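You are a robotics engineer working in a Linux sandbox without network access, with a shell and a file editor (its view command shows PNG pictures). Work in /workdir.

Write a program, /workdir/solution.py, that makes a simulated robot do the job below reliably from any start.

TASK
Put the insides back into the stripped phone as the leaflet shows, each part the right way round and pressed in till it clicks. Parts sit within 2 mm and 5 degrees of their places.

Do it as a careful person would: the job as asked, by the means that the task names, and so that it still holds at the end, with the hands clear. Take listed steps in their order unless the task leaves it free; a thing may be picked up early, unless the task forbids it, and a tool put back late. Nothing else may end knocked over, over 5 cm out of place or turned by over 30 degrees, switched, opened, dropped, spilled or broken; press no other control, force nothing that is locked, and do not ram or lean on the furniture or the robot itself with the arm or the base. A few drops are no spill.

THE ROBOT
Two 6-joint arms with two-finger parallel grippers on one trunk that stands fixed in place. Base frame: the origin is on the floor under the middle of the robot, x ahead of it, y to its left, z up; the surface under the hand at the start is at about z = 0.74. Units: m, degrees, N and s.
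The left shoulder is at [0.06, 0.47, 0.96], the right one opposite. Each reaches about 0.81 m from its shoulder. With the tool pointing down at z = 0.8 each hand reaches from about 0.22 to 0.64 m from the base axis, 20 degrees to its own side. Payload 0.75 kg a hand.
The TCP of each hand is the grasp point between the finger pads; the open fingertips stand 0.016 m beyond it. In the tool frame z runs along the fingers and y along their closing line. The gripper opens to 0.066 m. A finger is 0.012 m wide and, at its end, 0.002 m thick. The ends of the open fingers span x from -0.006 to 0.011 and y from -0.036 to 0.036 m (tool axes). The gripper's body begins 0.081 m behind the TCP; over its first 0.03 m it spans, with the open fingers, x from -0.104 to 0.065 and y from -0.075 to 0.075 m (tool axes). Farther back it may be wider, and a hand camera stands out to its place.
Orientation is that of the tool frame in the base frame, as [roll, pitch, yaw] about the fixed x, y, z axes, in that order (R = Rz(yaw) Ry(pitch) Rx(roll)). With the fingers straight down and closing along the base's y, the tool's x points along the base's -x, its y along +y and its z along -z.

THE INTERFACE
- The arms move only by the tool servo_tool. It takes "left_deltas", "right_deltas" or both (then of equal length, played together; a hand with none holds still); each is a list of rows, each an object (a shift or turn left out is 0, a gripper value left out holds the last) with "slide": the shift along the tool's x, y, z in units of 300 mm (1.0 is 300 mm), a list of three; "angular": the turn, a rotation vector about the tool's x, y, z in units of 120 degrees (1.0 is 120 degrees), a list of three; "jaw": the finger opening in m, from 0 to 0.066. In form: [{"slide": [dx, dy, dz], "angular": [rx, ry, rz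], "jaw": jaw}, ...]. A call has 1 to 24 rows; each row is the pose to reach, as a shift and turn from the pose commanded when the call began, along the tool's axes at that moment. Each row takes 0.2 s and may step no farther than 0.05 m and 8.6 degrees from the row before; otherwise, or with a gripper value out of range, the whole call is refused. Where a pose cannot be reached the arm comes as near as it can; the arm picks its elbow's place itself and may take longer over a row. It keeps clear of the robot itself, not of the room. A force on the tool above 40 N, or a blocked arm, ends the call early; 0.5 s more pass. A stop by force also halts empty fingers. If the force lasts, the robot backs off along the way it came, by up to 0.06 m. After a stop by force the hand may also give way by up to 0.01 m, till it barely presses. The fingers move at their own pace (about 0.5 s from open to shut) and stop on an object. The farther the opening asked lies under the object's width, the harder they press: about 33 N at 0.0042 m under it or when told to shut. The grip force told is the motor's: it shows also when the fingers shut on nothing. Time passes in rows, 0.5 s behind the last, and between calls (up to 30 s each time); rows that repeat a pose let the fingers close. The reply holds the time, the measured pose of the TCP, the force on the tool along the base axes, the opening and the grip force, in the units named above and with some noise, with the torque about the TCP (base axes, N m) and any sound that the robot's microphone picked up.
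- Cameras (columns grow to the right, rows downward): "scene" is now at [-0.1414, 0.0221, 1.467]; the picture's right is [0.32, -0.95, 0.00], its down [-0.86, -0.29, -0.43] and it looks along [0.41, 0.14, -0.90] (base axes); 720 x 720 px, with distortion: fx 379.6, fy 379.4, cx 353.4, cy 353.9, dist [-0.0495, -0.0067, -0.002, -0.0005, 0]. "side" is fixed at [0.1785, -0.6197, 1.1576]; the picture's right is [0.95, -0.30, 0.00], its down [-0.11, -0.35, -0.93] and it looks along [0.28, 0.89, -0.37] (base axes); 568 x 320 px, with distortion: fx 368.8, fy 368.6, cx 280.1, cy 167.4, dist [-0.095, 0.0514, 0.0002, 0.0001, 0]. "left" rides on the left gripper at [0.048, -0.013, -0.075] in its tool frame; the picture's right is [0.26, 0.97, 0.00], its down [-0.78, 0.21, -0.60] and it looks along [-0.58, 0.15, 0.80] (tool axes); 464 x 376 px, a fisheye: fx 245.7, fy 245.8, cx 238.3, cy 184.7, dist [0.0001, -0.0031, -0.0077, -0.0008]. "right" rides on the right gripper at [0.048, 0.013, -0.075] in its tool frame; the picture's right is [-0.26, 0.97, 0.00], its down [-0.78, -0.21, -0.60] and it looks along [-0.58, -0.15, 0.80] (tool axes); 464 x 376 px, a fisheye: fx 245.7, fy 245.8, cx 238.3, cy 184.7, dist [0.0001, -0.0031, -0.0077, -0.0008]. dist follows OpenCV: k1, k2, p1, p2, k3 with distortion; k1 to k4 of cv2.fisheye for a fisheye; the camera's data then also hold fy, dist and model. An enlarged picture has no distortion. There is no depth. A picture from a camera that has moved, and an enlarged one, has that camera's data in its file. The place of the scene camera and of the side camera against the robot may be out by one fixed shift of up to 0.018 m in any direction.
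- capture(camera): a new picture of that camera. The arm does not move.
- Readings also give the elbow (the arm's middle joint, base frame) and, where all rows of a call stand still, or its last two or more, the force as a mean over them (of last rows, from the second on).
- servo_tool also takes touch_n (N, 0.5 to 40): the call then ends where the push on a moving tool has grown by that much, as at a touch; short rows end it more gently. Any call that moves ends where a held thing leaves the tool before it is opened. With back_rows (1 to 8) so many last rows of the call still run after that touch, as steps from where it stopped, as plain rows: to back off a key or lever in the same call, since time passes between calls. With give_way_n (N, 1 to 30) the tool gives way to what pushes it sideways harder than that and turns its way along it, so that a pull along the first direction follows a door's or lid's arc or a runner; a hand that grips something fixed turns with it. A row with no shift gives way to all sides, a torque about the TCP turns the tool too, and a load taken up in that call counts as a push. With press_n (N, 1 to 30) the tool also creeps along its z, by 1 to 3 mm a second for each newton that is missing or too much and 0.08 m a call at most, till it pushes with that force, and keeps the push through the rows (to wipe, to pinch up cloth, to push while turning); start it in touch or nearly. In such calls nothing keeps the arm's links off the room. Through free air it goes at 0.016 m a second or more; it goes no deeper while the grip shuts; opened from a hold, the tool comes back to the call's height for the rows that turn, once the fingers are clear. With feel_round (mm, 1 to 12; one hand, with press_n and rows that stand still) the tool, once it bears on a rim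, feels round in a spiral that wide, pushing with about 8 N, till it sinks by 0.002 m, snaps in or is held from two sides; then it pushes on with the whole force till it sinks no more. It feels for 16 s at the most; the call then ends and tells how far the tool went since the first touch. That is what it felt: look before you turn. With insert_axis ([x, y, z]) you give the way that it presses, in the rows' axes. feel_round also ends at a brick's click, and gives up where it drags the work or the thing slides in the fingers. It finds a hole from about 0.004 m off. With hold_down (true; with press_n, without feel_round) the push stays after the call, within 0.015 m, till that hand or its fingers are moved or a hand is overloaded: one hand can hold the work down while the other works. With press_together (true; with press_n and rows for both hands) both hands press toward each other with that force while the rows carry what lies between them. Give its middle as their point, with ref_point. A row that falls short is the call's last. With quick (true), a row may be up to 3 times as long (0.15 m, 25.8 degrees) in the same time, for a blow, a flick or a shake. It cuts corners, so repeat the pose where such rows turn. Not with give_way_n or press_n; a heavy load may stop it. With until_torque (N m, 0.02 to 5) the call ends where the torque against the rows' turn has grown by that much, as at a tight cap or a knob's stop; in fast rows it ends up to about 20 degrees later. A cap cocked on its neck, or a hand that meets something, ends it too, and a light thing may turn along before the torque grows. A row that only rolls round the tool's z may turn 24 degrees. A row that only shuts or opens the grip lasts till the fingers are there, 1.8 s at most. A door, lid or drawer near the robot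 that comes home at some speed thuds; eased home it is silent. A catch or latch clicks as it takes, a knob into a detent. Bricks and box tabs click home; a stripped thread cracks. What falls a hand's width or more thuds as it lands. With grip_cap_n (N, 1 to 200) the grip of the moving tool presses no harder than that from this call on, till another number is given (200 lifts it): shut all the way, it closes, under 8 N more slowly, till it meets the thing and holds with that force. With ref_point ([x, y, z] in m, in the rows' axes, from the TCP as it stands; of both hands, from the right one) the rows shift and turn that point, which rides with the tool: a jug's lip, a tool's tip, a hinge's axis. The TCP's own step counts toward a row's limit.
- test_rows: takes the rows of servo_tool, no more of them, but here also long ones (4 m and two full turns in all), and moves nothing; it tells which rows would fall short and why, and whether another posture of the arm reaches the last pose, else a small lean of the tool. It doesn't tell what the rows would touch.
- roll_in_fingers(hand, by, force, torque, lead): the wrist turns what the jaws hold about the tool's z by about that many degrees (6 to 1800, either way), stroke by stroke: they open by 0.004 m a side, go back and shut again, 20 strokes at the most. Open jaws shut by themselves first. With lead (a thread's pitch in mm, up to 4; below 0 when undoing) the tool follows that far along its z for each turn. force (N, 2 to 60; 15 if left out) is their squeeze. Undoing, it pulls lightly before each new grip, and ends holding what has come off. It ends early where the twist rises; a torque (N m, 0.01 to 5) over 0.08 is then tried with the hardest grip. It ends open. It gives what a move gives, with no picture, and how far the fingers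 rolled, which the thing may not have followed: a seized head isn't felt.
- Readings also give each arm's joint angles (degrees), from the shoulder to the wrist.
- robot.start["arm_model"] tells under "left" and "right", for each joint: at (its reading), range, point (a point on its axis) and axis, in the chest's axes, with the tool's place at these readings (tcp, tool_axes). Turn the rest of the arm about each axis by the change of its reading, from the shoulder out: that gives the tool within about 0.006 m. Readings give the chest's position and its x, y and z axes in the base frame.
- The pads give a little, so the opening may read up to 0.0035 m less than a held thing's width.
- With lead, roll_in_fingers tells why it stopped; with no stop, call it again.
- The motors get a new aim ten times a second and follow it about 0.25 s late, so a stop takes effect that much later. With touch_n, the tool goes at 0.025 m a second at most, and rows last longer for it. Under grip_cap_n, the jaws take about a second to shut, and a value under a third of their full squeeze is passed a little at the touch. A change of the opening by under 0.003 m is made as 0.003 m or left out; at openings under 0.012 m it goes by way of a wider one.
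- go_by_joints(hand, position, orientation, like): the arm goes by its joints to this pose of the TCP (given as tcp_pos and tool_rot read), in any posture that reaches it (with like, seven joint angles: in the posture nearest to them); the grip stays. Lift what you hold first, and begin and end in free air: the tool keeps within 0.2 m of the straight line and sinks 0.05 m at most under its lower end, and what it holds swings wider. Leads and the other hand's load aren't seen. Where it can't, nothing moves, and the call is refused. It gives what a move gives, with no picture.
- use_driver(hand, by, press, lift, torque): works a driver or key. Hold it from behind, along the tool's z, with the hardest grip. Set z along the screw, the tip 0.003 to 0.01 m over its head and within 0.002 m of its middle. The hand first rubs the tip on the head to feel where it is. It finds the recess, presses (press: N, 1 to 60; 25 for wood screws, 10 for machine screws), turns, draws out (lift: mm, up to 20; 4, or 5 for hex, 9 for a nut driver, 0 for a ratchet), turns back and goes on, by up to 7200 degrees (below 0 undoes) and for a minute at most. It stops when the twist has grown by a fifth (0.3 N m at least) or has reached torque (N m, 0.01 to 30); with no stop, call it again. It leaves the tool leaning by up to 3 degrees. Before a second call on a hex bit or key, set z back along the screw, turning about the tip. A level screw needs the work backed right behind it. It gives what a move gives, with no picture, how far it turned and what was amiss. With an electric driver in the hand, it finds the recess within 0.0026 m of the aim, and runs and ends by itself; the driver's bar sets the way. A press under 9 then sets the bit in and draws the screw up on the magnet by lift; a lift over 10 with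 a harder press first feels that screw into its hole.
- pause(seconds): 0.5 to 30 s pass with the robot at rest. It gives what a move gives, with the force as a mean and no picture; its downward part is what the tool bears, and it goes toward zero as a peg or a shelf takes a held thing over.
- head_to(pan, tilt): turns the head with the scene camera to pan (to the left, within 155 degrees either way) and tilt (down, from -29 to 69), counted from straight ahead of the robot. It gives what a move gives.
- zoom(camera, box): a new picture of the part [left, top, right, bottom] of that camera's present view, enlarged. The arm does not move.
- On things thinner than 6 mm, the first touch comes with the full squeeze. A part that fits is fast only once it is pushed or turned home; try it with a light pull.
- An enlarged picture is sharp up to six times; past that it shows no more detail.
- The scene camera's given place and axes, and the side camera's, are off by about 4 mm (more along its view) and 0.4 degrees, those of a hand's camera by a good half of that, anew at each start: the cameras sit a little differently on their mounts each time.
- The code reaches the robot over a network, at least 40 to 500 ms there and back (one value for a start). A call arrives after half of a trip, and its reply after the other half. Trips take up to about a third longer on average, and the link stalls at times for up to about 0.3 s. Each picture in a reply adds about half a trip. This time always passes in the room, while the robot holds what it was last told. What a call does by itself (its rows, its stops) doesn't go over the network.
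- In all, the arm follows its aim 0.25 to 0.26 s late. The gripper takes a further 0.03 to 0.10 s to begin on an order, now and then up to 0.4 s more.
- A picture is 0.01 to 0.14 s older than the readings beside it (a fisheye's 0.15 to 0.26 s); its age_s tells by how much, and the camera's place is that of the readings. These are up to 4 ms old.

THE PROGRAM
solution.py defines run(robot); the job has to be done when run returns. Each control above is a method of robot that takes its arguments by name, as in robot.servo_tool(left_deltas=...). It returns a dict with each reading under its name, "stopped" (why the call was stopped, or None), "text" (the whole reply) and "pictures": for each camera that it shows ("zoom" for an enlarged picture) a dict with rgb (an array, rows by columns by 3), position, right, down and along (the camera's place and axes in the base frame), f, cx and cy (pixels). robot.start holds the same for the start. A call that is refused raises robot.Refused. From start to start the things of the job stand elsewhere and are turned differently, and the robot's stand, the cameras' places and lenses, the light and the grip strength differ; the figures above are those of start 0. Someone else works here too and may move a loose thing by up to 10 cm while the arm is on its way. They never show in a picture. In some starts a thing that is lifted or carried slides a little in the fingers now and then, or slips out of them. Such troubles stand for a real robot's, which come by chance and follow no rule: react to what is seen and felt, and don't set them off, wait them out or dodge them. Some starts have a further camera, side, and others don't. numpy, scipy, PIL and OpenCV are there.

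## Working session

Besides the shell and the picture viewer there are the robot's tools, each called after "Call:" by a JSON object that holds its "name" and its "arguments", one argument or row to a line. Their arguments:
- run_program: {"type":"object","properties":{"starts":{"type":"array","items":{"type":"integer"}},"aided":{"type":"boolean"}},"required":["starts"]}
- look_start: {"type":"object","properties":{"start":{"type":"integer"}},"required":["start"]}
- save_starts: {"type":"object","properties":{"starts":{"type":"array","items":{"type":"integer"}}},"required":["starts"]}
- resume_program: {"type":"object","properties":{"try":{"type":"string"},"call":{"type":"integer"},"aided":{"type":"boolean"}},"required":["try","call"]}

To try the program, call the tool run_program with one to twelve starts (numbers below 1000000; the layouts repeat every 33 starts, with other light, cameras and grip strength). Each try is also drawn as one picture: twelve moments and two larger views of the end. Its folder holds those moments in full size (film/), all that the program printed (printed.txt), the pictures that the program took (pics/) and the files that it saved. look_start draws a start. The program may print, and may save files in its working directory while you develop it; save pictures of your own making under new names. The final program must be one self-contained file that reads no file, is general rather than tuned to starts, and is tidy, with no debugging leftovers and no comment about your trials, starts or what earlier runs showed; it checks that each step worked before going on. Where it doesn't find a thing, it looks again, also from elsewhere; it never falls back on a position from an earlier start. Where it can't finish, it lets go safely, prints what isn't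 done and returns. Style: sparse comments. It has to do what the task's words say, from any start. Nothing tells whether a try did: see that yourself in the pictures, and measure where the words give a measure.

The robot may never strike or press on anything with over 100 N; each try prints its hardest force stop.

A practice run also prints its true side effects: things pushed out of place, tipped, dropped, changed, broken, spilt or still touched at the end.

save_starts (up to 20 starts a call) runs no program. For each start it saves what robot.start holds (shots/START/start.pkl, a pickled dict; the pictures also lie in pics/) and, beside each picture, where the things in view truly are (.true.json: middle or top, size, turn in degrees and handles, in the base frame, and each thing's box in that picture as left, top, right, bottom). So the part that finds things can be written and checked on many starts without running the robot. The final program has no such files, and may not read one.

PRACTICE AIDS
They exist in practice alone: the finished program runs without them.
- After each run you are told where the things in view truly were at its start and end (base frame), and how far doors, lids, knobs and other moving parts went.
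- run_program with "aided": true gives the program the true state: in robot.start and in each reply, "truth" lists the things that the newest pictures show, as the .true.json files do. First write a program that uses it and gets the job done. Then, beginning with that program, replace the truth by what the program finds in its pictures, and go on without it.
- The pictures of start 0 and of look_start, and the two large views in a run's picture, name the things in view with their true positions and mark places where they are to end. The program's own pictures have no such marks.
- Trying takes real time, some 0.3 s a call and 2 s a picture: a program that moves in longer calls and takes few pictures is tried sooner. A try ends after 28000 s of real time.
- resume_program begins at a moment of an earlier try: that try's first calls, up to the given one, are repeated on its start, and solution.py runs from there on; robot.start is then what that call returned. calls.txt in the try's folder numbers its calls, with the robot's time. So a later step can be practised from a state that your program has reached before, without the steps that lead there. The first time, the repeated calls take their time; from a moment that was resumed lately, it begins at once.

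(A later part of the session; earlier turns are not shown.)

```bash
cd /workdir && cat src/f_survey.py src/g_job.py
```

```text
SPOTS = [flat(x, y, MAT) for x, y in ((25, -105), (0, -150), (50, -150), (-30, -100), (80, -100))]


def levelled(T, z=None):
    return flat(*T[:2, 3], T[2, 3] if z is None else z, yaw_of(T))


class Bench:
    """What lies where, in the phone's frame."""

    def __init__(self, robot):
        self.head = Head(robot)
        self.hands = [Hand(robot, "left"), Hand(robot, "right")]
        self.rests, self.loose, self.seated, self.pedestals = {}, {}, {}, {}

    def park(self, hand):
        spot = flat(320, hand.shoulder[1], hand.shoulder[2] + 20)
        if norm((spot - hand.tip)[:3, 3]) > 30:
            hand.rise(CLEAR + 40)
            hand.step(hand.solve(spot) - hand.q)

    def find_phone(self):
        for x, y in ((480, 60), (480, -200), (480, 320), (700, 60)):
            guess = flat(x, y, 760)
            self.head.face(guess[:3, 3])
            rough, _ = sight(self.head, PHONE, guess, 220, turn=90)
            view = self.head.look(apply(rough, corners(240, 160)))
            P, score = max((sight(self.head, PHONE, levelled(rough) @ flat(yaw=yaw), 3, views=[view]) for yaw in (0, 180)),
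                           key=lambda found: found[1])
            if score > 0.45:
                for eye in (self.head, *self.hands):
                    eye.frame = levelled(P)
                return
        raise Setback("the phone isn't to be seen")

    def survey(self):
        """Finds the rests, and the parts that lie squarely on them."""
        for hand in self.hands:
            self.park(hand)
        wide, found = self.head.look(corners(760, 420, PLATE)), []
        self.rests = {}
        for rest, size in zip(RESTS, REST_SIZES):
            W, _ = sight(self.head, rest, flat(z=PLATE), 340, views=[wide], turn=90, slack=(1, 0.1))
            view = self.head.look(apply(W, corners(*np.add(size, 20))))
            W, score = sight(self.head, rest, W, 3, views=[view], slack=(3, 0.1))
            if score > 0.5:
                self.rests[rest] = levelled(W, PLATE)
                found += [(*sight(self.head, PARTS[name], W @ flat(z=PEDESTAL - PLATE), size[1] / 2 - 20, views=[view],
                                  turn=(0, 90, 180, 270), slack=(0.1, 0.1), count=6), name, rest)
                          for name in PLACES if name not in self.seated]
        taken = {}
        for W, score, name, rest in sorted(found, key=lambda entry: -entry[1]):
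            if score > 0.5 and name not in taken and all(norm((W - T)[:2, 3]) > 12 for T in taken.values()):
                taken[name] = levelled(W, PEDESTAL)
                self.pedestals.setdefault(name, (rest, inv(self.rests[rest]) @ taken[name]))
        self.loose.update(taken)

    def search(self, name, last):
        """Looks all over the bench for a part, beginning where it was last."""
        self.survey()
        tiles = [last[:2, 3]] + sorted(itertools.product(range(-300, 301, 150), (-150, 0, 150)),
                                       key=lambda tile: norm(tile - last[:2, 3]))
        best = 0.4
        for tile in tiles if name not in self.loose else ():
            W, score = sight(self.head, PARTS[name], flat(*tile, -10), 85, turn=180, slack=(10, 3), count=6)
            if score > best and all(norm((W - T)[:2, 3]) > 6 for other, T in self.loose.items() if other != name):
                self.loose[name], best = levelled(W), score
            if best > 0.55:
                break
        if name not in self.loose:
            raise Setback("it isn't to be seen")

    def obstacles(self, name):
        deck = inv(self.head.frame) @ flat(z=DECK[2])
        return [*FIXTURES, (deck, *DECK[:2], deck[2, 3]),
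                *[(self.rests[rest], *size, PLATE) for rest, size in zip(RESTS, REST_SIZES) if rest in self.rests],
                *[(self.rests[rest] @ T, *np.multiply(body(other)[:2], 0.6), PEDESTAL)
                  for other, (rest, T) in self.pedestals.items() if rest in self.rests],
                *[block(other, W) for other, W in {**self.loose, **self.seated}.items() if other != name]]

    def on_mat(self, name, W, margin=0):
        """Whether there is nothing but the mat under a part at W."""
        points = np.mgrid[-4:5, -4:5, :1].reshape(3, -1).T / 8 * body(name)
        return overlap(apply(levelled(W, MAT), points), self.obstacles(name), margin) < 1

    def others(self, name=None):
        return [(PARTS[other], W) for other, W in self.seated.items() if other != name]

    def route(self, name):
        """The best next move: to the part's seat, or to a spot on the mat where the other hand can take it."""
        start, obstacles = self.loose[name], self.obstacles(name)
        goal = flat(z=DROP if name not in COVERS else 2.2) @ seat(name)
        best = best_move(self.hands, name, start, goal, obstacles)
        cost = best.cost if best else np.inf
        for spot in SPOTS:
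            if cost < 2 or not self.on_mat(name, spot, 12):
                continue
            second = best_move(self.hands, name, spot, goal, obstacles)
            first = second and best_move(self.hands, name, start, flat(z=1) @ spot, obstacles)
            if first and first.cost + second.cost + 1.5 < cost:
                best, cost = first, first.cost + second.cost + 1.5
                first.then = second
        if not best:
            raise Setback("no hand can carry it")
        return best
ROUGH, NEAR, FINE = (1, 1, 1, 1.2, 1.2, 1.5), (0.5, 0.5, 0.35, 0.8, 0.8, 1), (0.17, 0.17, 0.35, 0.8, 0.8, 0.35)
SCALES = (0.92, 0.96, 1.0, 1.04, 1.09)
NAIL = np.array([5.0, 0, 0])


def near(T, U, distance, angle):
    return norm((T - U)[:2, 3]) < distance and np.degrees(norm(rotvec(inv(T) @ U))) < angle


class Job(Bench):
    def approach(self, hand, T):
        for other in self.hands:
            if other is not hand:
                self.park(other)
        if not hand.calibrated:
            hand.jaw(66)
            hand.travel(flat(z=CLEAR + 40 - T[2, 3]) @ T)
            hand.calibrate()
            self.bearings(hand)
        hand.travel(T)

    def bearings(self, hand, others=()):
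        """Corrects the hand's readings by the nearest of the phone and the rests."""
        marks = sorted([(PHONE, flat()), *self.rests.items()], key=lambda mark: norm((mark[1] - hand.place)[:2, 3]))
        for model, W in marks[:2]:
            seen, score = sight(hand, model, W, 35, others=[*self.others(), *others], slack=(10, 3), scales=(0.9, 1, 1.1))
            if score > 0.5:
                hand.correct(W @ inv(seen) @ hand.place)
                return True
        return False

    def fix(self, hand, name, W):
        """The same from close by, by the frame's edges round a part's seat; the part is at W."""
        views = [hand.look(corners(152, 74, RIBS)), hand.look(apply(seat(name), corners(*np.add(body(name)[:2], 30))))]
        seen, score = sight(hand, FRAME, flat(), 2.5, views, [*self.others(name), (PARTS[name], W)], slack=(5, 0.5))
        if score < 0.5:
            raise Setback("the phone's edges aren't where they should be")
        hand.correct(inv(seen) @ hand.place)

    def inspect(self, hand, name, W, radius, depth=10):
        """The part's pose; where it isn't as expected, it is sought farther off, turned and tilted."""
        options = dict(others=self.others(name), scales=SCALES if depth > 2 else (1,), slack=(depth, 0.3))
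        seen, score = sight(hand, PARTS[name], W, radius, **options)
        for radius, turn in ((8, 20), (35, 180)):
            if score < 0.52:
                options.update(scales=SCALES[::2], slack=(10, 10), turn=turn)
                seen, score = max((seen, score + 0.03), sight(hand, PARTS[name], W, radius, **options), key=lambda s: s[1])
        if score < 0.42:
            self.loose.pop(name, None)
            raise Setback("it isn't where it was")
        self.loose[name] = seen
        return seen

    def pick(self, name, move):
        """Takes the part and gives its pose in the tip's frame."""
        hand, planned = move.hand, self.loose[name]
        self.approach(hand, planned @ move.T)
        hand.jaw(move.grasp.span + move.gap)
        self.bearings(hand)
        W = self.inspect(hand, name, planned, 12)
        if self.on_mat(name, W):
            lift = flat(z=MAT - W[2, 3])
            hand.correct(lift @ hand.place)
            W = self.loose[name] = lift @ W
        if not near(W, planned, 8 if W[2, 3] < -3 else 1, 8) or abs(W[2, 3] - planned[2, 3]) > 1.5:
            raise Setback("it isn't where it was thought to be")
        hand.go(flat(z=12) @ W @ move.T)
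        hand.settle(flat(z=8) @ W @ move.T, ROUGH)
        W = self.inspect(hand, name, W, 4)
        if W[2, 3] < PEDESTAL - 4:
            tilt = min(20 / move.grasp.span, 0.8)
            hand.settle(flat(z=3) @ W @ move.T, (1, 1, 1, tilt, tilt, 1))
            hand.feel()
            ground = min(apply(hand.place, finger(side, hand.width, 0))[:, 2].min() for side in (-1, 1))
            ray = (W - hand.camera)[:3, 3]
            W = self.inspect(hand, name, pose(ray * (ground - W[2, 3]) / ray[2]) @ W, 2, 0.03)
            hand.settle(W @ move.T, (1, 1, 0.3, 0.8, 0.8, 1.5))
        else:
            hand.settle(W @ move.T, NEAR)
            W = self.inspect(hand, name, W, 2)
        held = inv(hand.place) @ W
        if not near(hand.place, W @ move.T, 3, 5):
            raise Setback("it has moved")
        hand.jaw(0)
        if abs(hand.width + 0.6 - move.grasp.span) > 2.5:
            hand.jaw(move.grasp.span + move.gap)
            raise Setback("the grip missed")
        hand.rise()
        return held

    def put(self, name, move, held):
        hand = move.hand
        hand.travel(move.goal @ inv(held))
        self.bearings(hand, [(PARTS[name], hand.place @ held)])
        if move.goal[2, 3] < 0:
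            hand.go(flat(z=10) @ move.goal @ inv(held))
            hand.feel()
        else:
            hand.go(flat(z=10) @ self.release_pose(name, move, held))
            raised = 0
            for above, within in [(5, ROUGH), (1, NEAR)] + 5 * [(0, FINE)]:
                if not hand.settle(flat(z=above + raised) @ self.release_pose(name, move, held), within, held[:3, 3]):
                    raised = (hand.place - self.release_pose(name, move, held))[2, 3] + 0.8
                held = inv(hand.place) @ self.inspect(hand, name, hand.place @ held, 2, 0.03)
                self.fix(hand, name, hand.place @ held)
                error = hand.error(hand.reading(flat(z=raised) @ self.release_pose(name, move, held)), held[:3, 3])
                if np.all(np.abs(error) < 1.3 * np.array(FINE)):
                    break
        self.loose[name] = levelled(hand.place @ held, MAT if move.goal[2, 3] < 0 else seat(name)[2, 3] + 1)
        hand.jaw(hand.width + LET_GO + 0.2)
        hand.rise()

    def release_pose(self, name, move, held):
        T = move.hand.attainable(move.goal @ inv(held), held[:3, 3], spare=2)[0]
        lowest = apply(T @ held, corners(*body(name)[:2]))[:, 2].min()
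        fingers = hand_overlap(T, move.grasp.span, LET_GO, self.obstacles(name))
        return flat(z=max(move.goal[2, 3] - lowest, fingers + HEADROOM)) @ T

    def pressing_pose(self, name):
        """The hand that best presses a part, and its pose with the fingers' ends on the part's middle."""
        spot, options = flat(z=height(name) + 1) @ seat(name), []
        for hand, yaw in itertools.product(self.hands, (0, 90, 180, 270)):
            try:
                T, lean, q = hand.attainable(spot @ flat(yaw=yaw) @ pose(R=rot((0, 0.17, 0))) @ pose(-NAIL), NAIL, 18)
            except Setback:
                continue
            if hand_overlap(flat(z=0.5) @ T, 0, 0, self.obstacles(name)) < 0 and abs(q[5]) < 2.85:
                options.append((lean / 10 + np.abs(q - hand.q) @ (3, 1, 1, 0.3, 0.3, 0.3), hand, T))
        if not options:
            raise Setback("no hand can press it")
        return min(options, key=lambda option: option[0])[1:]

    def press(self, name):
        hand, T = self.pressing_pose(name)
        self.approach(hand, T)
        hand.jaw(66)
        self.bearings(hand, [(PARTS[name], seat(name))])
        hand.go(flat(z=14) @ T)
        hand.settle(flat(z=9) @ T, ROUGH, NAIL)
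        self.fix(hand, name, seat(name))
        if not near(self.inspect(hand, name, flat(z=1) @ seat(name), 4, 0.03), seat(name), 1.3, 4):
            raise Setback("it lies beside its seat")
        hand.jaw(0)
        clicked = hand.push(T, NAIL)
        hand.rise(T[2, 3] + 14)
        if not clicked:
            raise Setback("it didn't click")
        self.seated[name] = seat(name)
        del self.loose[name]

    def recover(self):
        """Lifts the hands, and sets down on the mat whatever one still holds."""
        for hand in self.hands:
            try:
                hand.rise()
                if hand.width > 5 and hand.squeeze > 5:
                    spot = pose((25, -120, MAT + 15), hand.place[:3, :3])
                    hand.travel(spot)
                    hand.go(spot)
                    hand.feel()
                    hand.jaw(hand.width + 8)
                    hand.rise()
            except Setback as trouble:
                print(f"{hand.hand} hand: {trouble}")

    def fit(self, name):
        last = flat()
        for _ in range(16):
            try:
                if name not in self.loose:
                    self.search(name, last)
                last = self.loose[name]
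                if near(last, seat(name), 1.3, 4):
                    self.press(name)
                    return True
                move = self.route(name)
                held = self.pick(name, move)
                try:
                    self.put(name, move, held)
                except Setback:
                    last = move.hand.place
                    self.loose.pop(name, None)
                    raise
            except Setback as trouble:
                print(f"{name}: {trouble}")
                self.recover()
        return False


def run(robot):
    job = Job(robot)
    try:
        for hand in job.hands:
            job.park(hand)
        job.find_phone()
        job.survey()
        for name in PLACES:
            if not job.fit(name):
                break
        for hand in job.hands:
            job.park(hand)
    except Setback as trouble:
        print(trouble)
        job.recover()
    missing = [name for name in PLACES if name not in job.seated]
    print(f"Not fitted: {', '.join(missing)}." if missing else "All parts have clicked in.")
```

```bash
cd /workdir && cat src/c_vision.py src/c_wmodels.py; cat dev/dbg.py dev/x5.py; cat sb.sh sl.sh; cat tmp/ed.py tmp/lib.py
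```

```text
class Edges:
    """Points along a model's edges, with the colour step expected from inside to outside.

    `side` is 1 where a point shows only if the wall over it faces the camera, -1 where it shows only
    if the wall under it faces away, and 0 where it always shows.
    """

    def __init__(self, point, along, out, step, side):
        self.point, self.along, self.out, self.step, self.side = point, along, out, step, side

    def fields(self):
        return self.point, self.along, self.out, self.step, self.side

    def __len__(self):
        return len(self.point)

    def __getitem__(self, keep):
        return Edges(*(a[keep] for a in self.fields()))

    def moved(self, T):
        R = T[:3, :3]
        return Edges(apply(T, self.point), self.along @ R.T, self.out @ R.T, self.step, self.side)

    @staticmethod
    def join(many):
        return Edges(*(np.concatenate(a) for a in zip(*(e.fields() for e in many))))

    @staticmethod
    def round(slab, z, spacing, step=(0, 0, 0), side=0):
        x, y, w, h, r = slab[:5]
        if r >= w / 2:
            n = max(12, int(np.pi * round(w) / spacing))
            a = np.arange(n) * 2 * np.pi / n
            out = np.c_[np.cos(a), np.sin(a), 0 * a]
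            point = out * w / 2
        else:
            point, out = [], []
            for nx, ny in ((1, 0), (0, 1), (-1, 0), (0, -1)):
                length = (h if nx else w) - 2 * max(r, 0.3)
                n = max(2, int(round(length) / spacing))
                for t in ((np.arange(n) + 0.5) / n - 0.5) * length:
                    point.append((nx * w / 2 - ny * t, ny * h / 2 + nx * t, 0))
                    out.append((nx, ny, 0))
            point, out = np.array(point), np.array(out, float)
        return Edges(point + (x, y, z), np.cross((0, 0, 1), out), out,
                     np.tile(np.array(step, float), (len(out), 1)), np.full(len(out), side))


def tint(change):
    """A relative change of colour, with its brightness, which gloss and shade upset, counting less."""
    return change - 0.7 * change.mean(-1, keepdims=True)


def hidden_by(box, T, points, eye):
    """Which points the box (low corner, high corner) at pose T hides from the eye."""
    back = inv(T)
    p = apply(back, points)
    d = apply(back, eye) - p
    d[np.abs(d) < 1e-9] = 1e-9
    a, b = (np.array(box[0]) - p) / d, (np.array(box[1]) - p) / d
    near, far = np.minimum(a, b).max(1), np.maximum(a, b).min(1)
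    return (near < far) & (far > 0)


class View:
    """An enlarged, undistorted picture; `free` marks the pixels that no finger covers."""

    def __init__(self, picture):
        self.rgb = np.asarray(picture["rgb"])
        self.f, self.centre = picture["f"], np.array([picture["cx"], picture["cy"]])
        self.image = cv2.GaussianBlur(self.rgb.astype(np.float32), (0, 0), 0.7)
        self.free = np.ones(self.rgb.shape[:2], np.uint8)

    def pixels(self, P):
        return self.f * P[..., :2] / np.maximum(P[..., 2:], 1.0) + self.centre

    def cover(self, P, margin):
        hull = cv2.convexHull(np.clip(self.pixels(P), -2e4, 2e4).round().astype(np.int32))
        cv2.fillConvexPoly(self.free, hull, 0)
        cv2.polylines(self.free, [hull], True, 0, 2 * int(margin) + 1)

    def shows(self, uv):
        rows, cols = self.free.shape
        u, v = uv.round().astype(int).T
        inside = (u > 3) & (v > 3) & (u < cols - 4) & (v < rows - 4)
        return inside & (self.free[np.clip(v, 0, rows - 1), np.clip(u, 0, cols - 1)] > 0)


class Scan:
    """The picture's colour steps across each visible edge point, within `reach` mm of it."""

    def __init__(self, view, edges, T, reach):
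        P = apply(T, edges.point)
        keep = view.shows(view.pixels(P)) & (P[:, 2] > 10)
        keep &= edges.side * ((edges.out @ T[:3, :3].T) * P).sum(1) <= 0
        self.view, self.index, self.edges = view, np.flatnonzero(keep), edges[keep]
        if not len(self.index):
            return
        e = self.edges.moved(T)
        self.uv = view.pixels(e.point)
        t = view.pixels(e.point + 0.1 * e.along) - self.uv
        t /= norm(t, axis=1, keepdims=True) + 1e-12
        n = t[:, ::-1] * (1, -1)
        self.normal = n * np.sign(((view.pixels(e.point + 0.1 * e.out) - self.uv) * n).sum(1))[:, None]
        self.scale = view.f / np.median(e.point[:, 2])
        self.half = int(reach * self.scale) + 3
        across = np.arange(-self.half - 1, self.half + 2)
        grid = self.uv[:, None] + self.normal[:, None] * across[None, :, None]
        colour = sum(cv2.remap(view.image, (grid + k * t[:, None]).astype(np.float32), None, cv2.INTER_CUBIC,
                               borderMode=cv2.BORDER_REPLICATE) for k in (-1.6, 0, 1.6)) / 3
        slope = (colour[:, 2:] - colour[:, :-2]) / 2
        size = norm(slope, axis=2)
        change = tint(slope / (colour[:, 1:-1] + 25))
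        agrees = (change * e.step[:, None]).sum(2) >= 0.1 * norm(change, axis=2) * norm(e.step, axis=1)[:, None]
        agrees &= view.shows(grid[:, 1:-1].reshape(-1, 2)).reshape(size.shape)
        a, b, c = size[:, :-2], size[:, 1:-1], size[:, 2:]
        peak = np.where((b > a) & (b >= c) & agrees[:, 1:-1] & (b > 1.5), b, 0)
        best = np.argsort(-peak, axis=1)[:, :6]
        offset = across[2:-2] + np.clip(0.5 * (a - c) / np.minimum(a - 2 * b + c, -1e-6), -0.5, 0.5)
        self.offset = np.take_along_axis(offset, best, 1)
        strength = np.take_along_axis(peak, best, 1)
        self.strength = strength ** 2 / (strength ** 2 + 25) * (strength / (strength[:, :1] + 1e-6)) ** 0.5

    def shift(self, T):
        """How far each point has moved across its edge (px) at pose T, and the Jacobian of that."""
        P = apply(T, self.edges.point)
        g = np.c_[self.normal, -(self.normal * P[:, :2]).sum(1) / P[:, 2]] * (self.view.f / P[:, 2:]) @ T[:3, :3]
        return ((self.view.pixels(P) - self.uv) * self.normal).sum(1), np.c_[g, np.cross(self.edges.point, g)]

    def nearest(self, shift, sigma):
        gap = self.offset - shift[:, None]
        weight = self.strength * np.exp(-0.5 * (gap / max(sigma * self.scale, 0.8)) ** 2)
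        k = weight.argmax(1)[:, None]
        return np.take_along_axis(gap, k, 1)[:, 0], np.take_along_axis(weight, k, 1)[:, 0]


class Fit:
    """The pose of an edge model in the camera.

    `slack` says how far (mm, degrees) it may be expected to lie from T along its own axes.
    """

    def __init__(self, views, edges, T, reach, slack):
        prior, hold = T, np.diag(np.r_[slack[:3], np.radians(slack[3:])] ** -2.0)
        self.T, self.quality = T, 0.0
        while True:
            scans = [s for s in (Scan(v, edges, T, reach) for v in views) if len(s.index)]
            if not scans:
                return
            last = reach <= 0.5
            for sigma in np.geomspace(reach / 2, 0.07 if last else reach / 7, 6):
                info, pull = hold.copy(), hold @ twist(inv(T) @ prior)
                for scan in scans:
                    shift, J = scan.shift(T)
                    gap, weight = scan.nearest(shift, sigma)
                    weight /= (0.7 + 0.08 * scan.scale) ** 2 + 4 * ((sigma - 0.07) * scan.scale) ** 2
                    info += J.T @ (J * weight[:, None])
                    pull += J.T @ (gap * weight)
                T = T @ untwist(np.linalg.solve(info, pull))
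            if last:
                break
            reach = max(reach / 2.5, 0.5)
        weight = np.concatenate([scan.nearest(scan.shift(T)[0], 0.12)[1] for scan in scans])
        self.T, self.quality = T, np.tanh(3 * weight).sum() / (len(weight) + 10)


def candidates(view, edges, T, radius, turn, cell, scales, count):
    """Likely poses of a model in the camera, within `radius` mm of T in its plane.

    `turn` is a list of turns to try, or the widest turn, in degrees.
    """
    level, eye = np.median(edges.point[:, 2]), inv(T)[:3, 3]
    size = int(1.25 * norm(edges.point[:, :2], axis=1).max() / cell) + 4
    half = size + int(radius / cell) + 1
    K = np.array([[view.f, 0, view.centre[0]], [0, view.f, view.centre[1]], [0, 0, 1]])
    H = K @ np.c_[cell * T[:3, :2], apply(T, (-half * cell, -half * cell, level))]
    blurred = cv2.GaussianBlur(view.image, (0, 0), 0.4 * cell * view.f / norm(eye))
    top, free = (cv2.warpPerspective(a, H, (2 * half + 1,) * 2, flags=cv2.WARP_INVERSE_MAP | cv2.INTER_LINEAR)
                 for a in (blurred, view.free))
    slope = cv2.Sobel(top, -1, 1, 0) + 1j * cv2.Sobel(top, -1, 0, 1)
    slope = tint(slope / (top + 25))
    slope *= cv2.erode(free, np.ones((5, 5)))[..., None] / np.hypot(norm(slope, axis=2, keepdims=True), 0.25)
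    doubled = np.dstack([slope, (slope ** 2).sum(2)]).astype(np.complex64)
    planes = [cv2.GaussianBlur(a, (0, 0), 0.6) for a in (doubled.real, doubled.imag)]
    stride = np.degrees(2.4 / size)
    if np.isscalar(turn):
        turn = stride * np.arange(-round(turn / stride), round(turn / stride) + 1)
    found = []
    for yaw in turn:
        e = edges.moved(flat(yaw=yaw))
        e = e[e.side * (e.out * (e.point - eye)).sum(1) <= 0]
        at = e.point + (eye - e.point) * ((level - e.point[:, 2]) / (eye[2] - e.point[:, 2]))[:, None]
        out = e.out[:, :1] + 1j * e.out[:, 1:2]
        value = np.c_[e.step / (norm(e.step, axis=1, keepdims=True) + 1e-9) * out, out ** 2]
        for scale in scales:
            stencil = np.zeros((2 * size + 1, 2 * size + 1, 4), np.complex64)
            u, v = np.clip(np.round(at[:, :2] * scale / cell).astype(int) + size, 0, 2 * size).T
            np.add.at(stencil, (v, u), value / len(e))
            score = sum(cv2.matchTemplate(a, b.copy(), cv2.TM_CCORR)
                        for a, b in zip(planes, (stencil.real, stencil.imag)))
            v, u = np.nonzero(score == cv2.dilate(score, np.ones((5, 5))))
            for k in np.argsort(-score[v, u])[:count]:
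                found.append((score[v[k], u[k]], *(np.array([u[k], v[k]]) + size - half) * cell, yaw, scale))
    best = []
    for c in sorted(found, reverse=True):
        if len(best) < count and all(np.hypot(c[1] - b[1], c[2] - b[2]) > 3 * cell or abs(wrap(c[3] - b[3])) > 3 * stride
                                     for b in best):
            best.append(c)
    poses = [T @ flat(x, y, level, yaw) for _, x, y, yaw, _ in best]
    return [pose(P[:3, 3] / b[4], P[:3, :3]) @ flat(z=-level) for P, b in zip(poses, best)]


class Model:
    """A thing's edges, the boxes (low corner, high corner) that it fills, and its patches of colour."""

    def __init__(self, edges, boxes=(), patches=()):
        self.edges, self.boxes, self.patches = Edges.join(edges), boxes, patches
        self.radius = norm(self.edges.point[:, :2], axis=1).max()

    def hidden(self, points, T, others):
        eye, hidden = inv(T)[:3, 3], np.zeros(len(points), bool)
        for model, at in [(self, T), *others]:
            for box in model.boxes:
                hidden |= hidden_by(box, inv(T) @ at, points, eye)
        return hidden

    def visible(self, T, others=()):
        return self.edges[~self.hidden(self.edges.point, T, others)]

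    def colours(self, view, T):
        for points, colour in self.patches:
            uv = view.pixels(apply(T, points[~self.hidden(points, T, ())]))
            u, v = uv[view.shows(uv)].round().astype(int).T
            if len(u):
                yield np.median(view.rgb[v, u], axis=0), colour

    def likeness(self, view, T):
        """How well the patches' colours agree with the picture, whatever the light: from 0 to 1."""
        off = np.array([np.log((seen + 25) / np.add(colour, 25)) for seen, colour in self.colours(view, T)])
        if len(off) < 2:
            return 0.5 if self.patches else 1.0
        off -= off.mean(0)
        off -= 0.5 * off.mean(1, keepdims=True)
        return 1 / (1 + (off ** 2).mean() / 0.06)

    def find(self, views, T, radius, turn=8, others=(), scales=(1.0,), slack=(10, 0.1), count=4):
        """The best fit within `radius` mm of T; `slack` is how loosely its height and tilt are held."""
        cell = max(self.radius / 40, 0.5, norm(T[:3, 3]) / views[0].f)
        starts = [(T, 0.5), (T, 1.2), (T, min(radius, 3))]
        if radius > 3:
            found = candidates(views[0], self.visible(T, others), T, radius, turn, cell, scales, count)
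            starts = starts[1:2] + [(S, 2.4 * cell) for S in found]
        fits = [Fit(views, self.visible(S, others), S, reach, (10, 10, *slack, slack[1], 10)) for S, reach in starts]
        for fit in fits:
            fit.score = fit.quality * self.likeness(views[0], fit.T)
        return max(fits, key=lambda fit: fit.score)


def outside(slab, points):
    """How far points lie outside a slab's outline."""
    r = min(slab[4], slab[2] / 2)
    d = np.abs(points[:, :2] - slab[:2]) - np.divide(slab[2:4], 2) + r
    return norm(np.maximum(d, 0), axis=1) + np.minimum(d.max(1), 0) - r


def part_model(name):
    slabs = SHAPES[name]
    spacing = np.clip(max(slabs[0][2:4]) / 45, 0.5, 1)
    grid = np.mgrid[-8:9, -8:9, :1].reshape(3, -1).T / 18
    edges, boxes, patches = [], [], []
    for i, slab in enumerate(slabs):
        x, y, w, h, r, foot, top, colour = slab
        under = [s for s in slabs[:i] if np.all(2 * np.abs(np.subtract(s[:2], (x, y))) + (w, h) <= s[2:4])]
        step = tint(np.log(np.add(under[-1][7], 25) / np.add(colour, 25))) if under else (0, 0, 0)
        edges += [Edges.round(slab, foot, spacing, step, 1), Edges.round(slab, top, spacing, step, -1)]
        half = np.array([w, h]) / 2 - 0.3 * min(r, w / 2) - 0.05
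        if top - foot > 0.5:
            edges.append(Edges.round(slab, top + (0.3 if top - foot > 2 else -0.2), spacing, side=1))
            boxes.append(((*((x, y) - half), foot), (*((x, y) + half), top - 0.05)))
        points = grid * (w, h, 0) + (x, y, top)
        depth = np.min([-outside(slab, points)] + [outside(s, points) for s in slabs[i + 1:]], axis=0)
        if depth.max() > 0.9:
            patches.append((points[depth > min(0.6 * depth.max(), 1.5)], colour))
    return Model(edges, boxes, patches)


def phone_model(holder):
    """The frame has a little play in its holder, so the holder helps only to find it."""
    edges = [Edges.round((*at, *np.add(SHAPES[name][0][2:4], 0.75), 0), RIBS, 1, (1, 1, 1))
             for name, at in PLACES.items() if name not in COVERS]
    edges += [Edges.round((0, 0, 147.86, 68.86, 4), z, 1, (-2, 1, 0), side) for z, side in ((RIM, 1), (RIBS, -1))]
    edges += [Edges.round((0, 0, 152, 74, 6), RIM, 1, (1, -1.3, 0))]
    if holder:
        edges += [Edges.round((0, 0, 189.5, 111.6, 6), -0.5, 3)]
        for a in (-1, 1):
            edges += [Edges.round((55 * a, 44.2 * b, 23.8, 11.4, 1), 5, 1, (-1, 0, 0.3)) for b in (-1, 1)]
            edges += [Edges.round((83 * a, 0, 11.8, 39.9, 1), 5, 1, (-1, 0, 0.3)),
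                      Edges.round((107.4 * a, 0, 9.2, 9.2, 9), -14, 1, (-1, -1, -1))]
    return Model(edges, [((-75.9, -36.9, 0), (75.9, -34.6, 7.4)), ((-75.9, 34.6, 0), (75.9, 36.9, 7.4)),
                         ((-75.9, -36.9, 0), (-74.1, 36.9, 7.4)), ((74.1, -36.9, 0), (75.9, 36.9, 7.4)),
                         ((-94, -54, -20), (94, 54, -1))])


def finger(side, opening, up):
    """A finger's section at a height over its tip: inner near, inner far, outer far and outer near corner."""
    inner, outer = opening / 2 - 0.09 + 0.097 * up, opening / 2 + 1.58 + 0.464 * up
    near, far = -5 - 0.185 * up, 5 + 0.353 * up
    return np.array([(near, inner, up), (far, inner, up), (far, outer, up), (near, outer, up)]) * (1, side, 1)


def finger_edges(opening):
    edges = []
    for s in (-1, 1):
        low, high, inward = finger(s, opening, 0), finger(s, opening, 22), (0, -s, 0.097)
        for a, b, out, side, n in ((low[3], high[3], (-1, s, 0), 0, 22), (low[0], low[3], (-1, 0, -1), 0, 3),
                                   (low[0], low[1], inward, 1, 16), (low[1], high[1], inward, 1, 22),
                                   (low[0], high[0], inward, -1, 22)):
            edges.append(Edges(np.linspace(a, b, n + 2)[1:-1], np.tile((b - a) / norm(b - a), (n, 1)),
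                               np.tile(np.array(out, float), (n, 1)), np.ones((n, 3)), np.full(n, side)))
    return Edges.join(edges)


PARTS = {name: part_model(name) for name in PLACES}
PHONE, FRAME = phone_model(True), phone_model(False)
RESTS = [Model([Edges.round((0, 0, *size, 8), 0, 2.5, (-1, -1, -1))]) for size in REST_SIZES]
import pickle,time
np.set_printoptions(precision=2,suppress=True,linewidth=200)
LOG=[];NPIC=[0];T0=time.time()
def save(): pickle.dump(LOG,open('log.pkl','wb'))
def tw(T): return twist(T)*[1,1,1,57.3,57.3,57.3]
NAMES={**{id(m):n for n,m in PARTS.items()},id(PHONE):'phone',id(FRAME):'frame',id(RESTS[0]):'long',id(RESTS[1]):'short'}
def say(*a): LINES.append(' '.join(str(x) for x in a));open('say.txt','a').write(LINES[-1]+'\n')
LINES=[]
_vi=View.__init__
def vi(self,p):
    _vi(self,p);NPIC[0]+=1;self.n=NPIC[0];cv2.imwrite(f'v{self.n:03d}.png',self.rgb[...,::-1])
View.__init__=vi
_sight=sight
def sight(eye,model,W,radius,views=None,others=(),**o):
    views=views or [eye.look(apply(W, corners(*[1.5 * model.radius + 2 * radius + 8] * 2)))]
    U,s=_sight(eye,model,W,radius,views,others,**o);back=inv(eye.camera);n=NAMES.get(id(model),'?')
    for view in views: LOG.append(dict(n=view.n,first=views[0].n,name=n,f=view.f,c=view.centre,T=back@U,W=W,U=U,score=s,cam=eye.camera,eye=getattr(eye,'hand','head'),tip=getattr(eye,'tip',None),mount=getattr(eye,'mount',None),w=getattr(eye,'width',0),radius=radius,o=o,others=[(NAMES.get(id(m)),back@T) for m,T in others]))
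    d=tw(inv(W)@U)
    if hasattr(eye,'place') and model.radius>60: d[:3]=apply(U@inv(W),eye.place[:3,3])-eye.place[:3,3]
    say(f'    v{views[0].n} {LOG[-1]["eye"][0]} {n[:6]} r{radius:.0f} s{s:.2f}',d)
    return U,s
def truth(r,n):
    t={t['name']:t for t in r['truth']}[{'battery':'phone battery','phone':'stripped phone frame'}.get(n,n)]
    return flat(*np.array(t['centre'][:2])*1000,t['foot_top_z'][0]*1000,t['yaw'])
NCALL=[0]
def wrapm(cls,n,before=None,after=None):
    f=getattr(cls,n)
    def g(self,*a,**k):
        if before: before(self,*a)
        r=f(self,*a,**k)
        if after: after(self,r,*a)
        return r
    setattr(cls,n,g)
def _rd(self,r,reply):
    NCALL[0]+=1
    x=[l for l in reply.get('text','').split('\n') if l.startswith('heard')]
    if x or reply.get('stopped'): say('  !! call',NCALL[0],'t',reply['t'],x,(reply.get('stopped') or '')[:60],round(self.width,1))
wrapm(Arm,'read',after=_rd)
PUSH=[None]
def _cmd(self,r,aim,wanted):
    if PUSH[0] is not None and not wanted.any(): say('      F',self.force,'at',apply(self.place,PUSH[0][1])-apply(*PUSH[0]))
wrapm(Arm,'command',after=_cmd)
wrapm(Hand,'push',lambda s,T,p:PUSH.__setitem__(0,(T,p)),lambda s,r,*a:(PUSH.__setitem__(0,None),say('  == click',r)))
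N0=[0]
wrapm(Hand,'settle',lambda s,*a:N0.__setitem__(0,NCALL[0]),lambda s,r,T,w,p=(0,0,0):NCALL[0]-N0[0]>14 and say('   settle',NCALL[0]-N0[0],s.error(s.reading(T),p)))
wrapm(Hand,'jaw',after=lambda s,r,o:o==0 and s.width>2 and say('  grip',round(s.width,1),s.squeeze))
wrapm(Hand,'feel',after=lambda s,r,*a:say('  feel',s.place[:3,3]))
wrapm(Hand,'calibrate',after=lambda s,r:say('  calib',round(r,2),s.mount[:3,3]))
def ms(m): return f'{m.hand.hand[0]} yaw{yaw_of(m.T):.0f} lean{m.grasp.lean} off{m.grasp.offset:.0f} h{(m.T-m.grasp.low)[2,3]:.1f} gap{m.gap:.0f} cost{m.cost:.1f} to {m.goal[:3,3]}'
wrapm(Job,'pick',lambda s,n,m:say('## PICK',n,ms(m),'t',m.hand.reply['t'],'real',round(time.time()-T0)),lambda s,r,n,m:say('  held',tw(m.T@r),'call',CALLS[0]))
wrapm(Job,'put',after=lambda s,r,n,m,h:say('  == released',tw(inv(seat(n))@s.loose[n])))
wrapm(Job,'press',lambda s,n:say('  PRESS'))
_print=print
def print(*a): say('>>>>',*a)
_run=run
CALLS=[0]
class Counting:
    def __init__(s,r): s.r=r;s.start=r.start;s.Refused=r.Refused
    def __getattr__(s,n):
        def f(**k):
            CALLS[0]+=1;return getattr(s.r,n)(**k)
        return f
def run(robot):
    try: _run(Counting(robot))
    finally: save();_print(LINES[-1][:90],'setbacks',sum('>>>>' in l for l in LINES)-1,'real',round(time.time()-T0))
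#!/bin/sh
# sb.sh RUNPREFIX : setbacks per start (line number, count, text)
for d in /workdir/runs/$1*; do echo "== $(basename $d) $(grep calib $d/say.txt | awk '{print $2}' | xargs)"; grep -n '>>>>' $d/say.txt | grep -v 'Not fitted\|All parts' | sed 's/>>>> //;s/; the comm.*//' | awk -F: '{n=$1;$1="";if($0==p){c++}else{if(p!="")print f,"x"c,p;p=$0;c=1;f=n}}END{if(p!="")print f,"x"c,p}' | cut -c1-130; done
#!/bin/sh
# sl.sh RUN A B : lines of say.txt
sed -n "$2,$3p" /workdir/runs/$1/say.txt | grep -v ' h ' | sed 's/  */ /g;s/\[ /[/g;s/ \]/]/g;s/; the comm.*//' | cut -c1-130
def sub(f,a,b):
    f='/workdir/'+(f if '/' in f else 'src/'+f)
    s=open(f).read();assert s.count(a)==1,(f,a,s.count(a));open(f,'w').write(s.replace(a,b))
import pickle,glob,sys
for _f in sorted(glob.glob('/workdir/src/*.py')): exec(open(_f).read())
from mont import mont
from plot import plot
np.set_printoptions(precision=2,suppress=True,linewidth=200)
def campic(p): return pose(np.array(p['position'])*1000,Rotation.from_matrix(np.c_[p['right'],p['down'],p['along']]).as_matrix())
def draw(v,E,T,k=1,im=None):
    if im is None: im=cv2.resize(np.ascontiguousarray(v.rgb[...,::-1]),None,fx=k,fy=k)
    s=Scan(v,E,T,.5)
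    if len(s.index):
      w=s.nearest(s.shift(T)[0],.12)[1]
      for u,ww in zip(s.uv,w): cv2.circle(im,tuple((((u+.5)*k-.5)*16).astype(int)),12,(0,255,0) if ww>.2 else (0,0,255),-1,cv2.LINE_AA,4)
    return im
def tw(T): return twist(T)*[1,1,1,57.3,57.3,57.3]
class Rb:
    def __init__(s,n): s.start=pickle.load(open(f'/workdir/shots/{n}/start.pkl','rb'))
```

```bash
cd /workdir && ls runs dev tmp; cat dev/e12.py; cat tmp/fr2.py; head -c 1500 dev/am.py
```

```text
dev:
am.py
base0.py
dbg.py
e1.py
e10.py
e11.py
e12.py
e2.py
e3.py
e4.py
e5.py
e6.py
e7.py
e8.py
e9.py
logmix.py
x1.py
x2.py
x3.py
x4.py
x5.py
x_common.py

runs:
003_start28
004_start0
005_start0
006_start0
007_start0
008_start0
009_start0
010_start0
011_start0
012_start0
013_start0
014_start0
015_start0
016_start0
017_start0
018_start0
019_start0
020_start0
021_start0
022_start0
023_start0
024_start16
024_start17
024_start4
025_start0
026_start0
026_start3
026_start4
027_start0
027_start3
027_start4
028_start34
028_start40
028_start44
028_start45
028_start50
028_start55
028_start58
028_start62
028_start63
028_start65
029_start50
030_start50
030_start63
031_start50
031_start63
032_start63
033_start63

tmp:
a1.py
a10.py
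a11.py
a12.py
a2.py
a3.py
a5.py
a6.py
a7.py
a8.py
a9.py
ba.py
ba3.py
ba_fing.py
ba_fing2.py
ba_p2.py
ba_parts.py
ba_ph2.py
ba_phone.py
ck.py
ed.py
fr.py
fr2.py
kal.py
lay.py
lib.py
m.png
m2.png
mont.py
ov.py
ov2.py
pl.py
plot.py
r2.py
raw.py
reach.py
sv.py
t1.py
v1.py
def run(robot):
    A=Arm(robot,'left');R=560
    T=flat(60+R*.98,A.shoulder[1]*(1-R*.2/470),850,0)
    for _ in range(2): A.step(A.solve(T)-A.q)
    for j,s in enumerate((.015,.04,.025,.015,.015,.025)):
        A.step(A.solve(T)-A.q);A.command(A.q-A.sag,np.zeros(6));A.read(robot.pause(seconds=1));a=A.aim.copy();M=[]
        for k in range(70):
            A.command(a+np.radians(s*k)*np.eye(6)[j],np.zeros(6));M.append((A.aim,A.q,np.r_[A.force,A.reply['left_moment']],A.angles[JOINTS]))
        LOG.append(np.array(M))
    save()
from fr import *
A=Arm(Rb(0),'left');P=[]
def tau(q,F):
    T,ax,pt=A.links(q);p=(T@inv(TIP))[:3,3];return np.cross(ax,p-pt)@F[:3]/1000+ax@F[3:]
for j,M in enumerate(pickle.load(open('../runs/033_start63/log.pkl','rb'))):
    t=np.array([tau(m[1],m[2]) for m in M]);x=np.linspace(-1,1,len(M))
    for k in range(6):
        yr=(1.2,3,2,1.2,1.2,2)[k] if k==j else .5
        P.append((f'ramp{j} j{k}',1,yr,[(x,np.degrees(M[:,0,k]-M[0,0,k])-yr*.7*(k==j)),(x,np.degrees(M[:,1,k]-M[0,1,k])-yr*.7*(k==j)),(x,np.degrees(t[:,k]*1000/STIFFNESS[k]))]))
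scat(P,6,225)
AM={'arm_model': {'left': {'at': [19.59, -13.33, 0.01, 103.97, 0.0, 89.91, 19.51], 'range': [[-175.0, 175.0], [-104.0, 70.0], [0.0, 0.0], [2.0, 178.0], [-175.0, 175.0], [-105.0, 126.0], [-175.0, 175.0]], 'point': [[0.06, 0.47, -0.048], [0.06, 0.47, 0.0], [0.06, 0.47, 0.0], [0.0494, 0.4738, 0.3056], [0.2379, 0.4067, 0.3034], [0.3321, 0.3732, 0.3023], [0.3311, 0.3735, 0.1976]], 'axis': [[0.0, 0.0, -1.0], [0.3353, 0.9421, 0.0], [0.0, 0.0, 0.0], [0.3353, 0.9421, 0.0], [-0.942, 0.3353, 0.0112], [0.3353, 0.9421, 0.0], [0.009, -0.0032, 1.0]], 'slides': [False, False, False, False, False, False, False], 'tcp': [0.3303, 0.3738, 0.1026], 'tool_axes': [[-1.0, 0.0006, 0.0082], [0.0006, 1.0, 0.0032], [-0.0082, 0.0032, -1.0]]}, 'right': {'at': [66.37, 52.81, 0.0, 23.69, 0.06, 104.44, 66.23], 'range': [[-175.0, 175.0], [-104.0, 70.0], [0.0, 0.0], [2.0, 178.0], [-175.0, 175.0], [-105.0, 126.0], [-175.0, 175.0]], 'point': [[0.06, -0.47, -0.0481], [0.06, -0.47, 0.0], [0.06, -0.47, 0.0], [0.1702, -0.2181, 0.1339], [0.2482, -0.0399, 0.1806], [0.2871, 0.0492, 0.204], [0.2864, 0.0477, 0.0992]], 'axis': [[0.0, 0.0, 1.0], [-0.9162, 0.4008, 0.0], [0.0, 0.0, 0.0], [-0.9162, 0.4008, 0.0], [0.3897, 0.8908, 0.2335], [-0.9163, 0.4006, 0.0009], [-0.0074, -0.0146, -0.9999]], 'slides': [False, False, False, False, False, False, False], 'tcp': [0.2857, 0.0463, 0.0043], 'tool_axes': [[-1.0, -0.0018, 0.0066], [-0.0019, 0.9999, -0.0145], [-0.0066, -0.0146, -0.9999]]}}, 'chest position': [-0.0, 0.0001, 0.9602], '
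```

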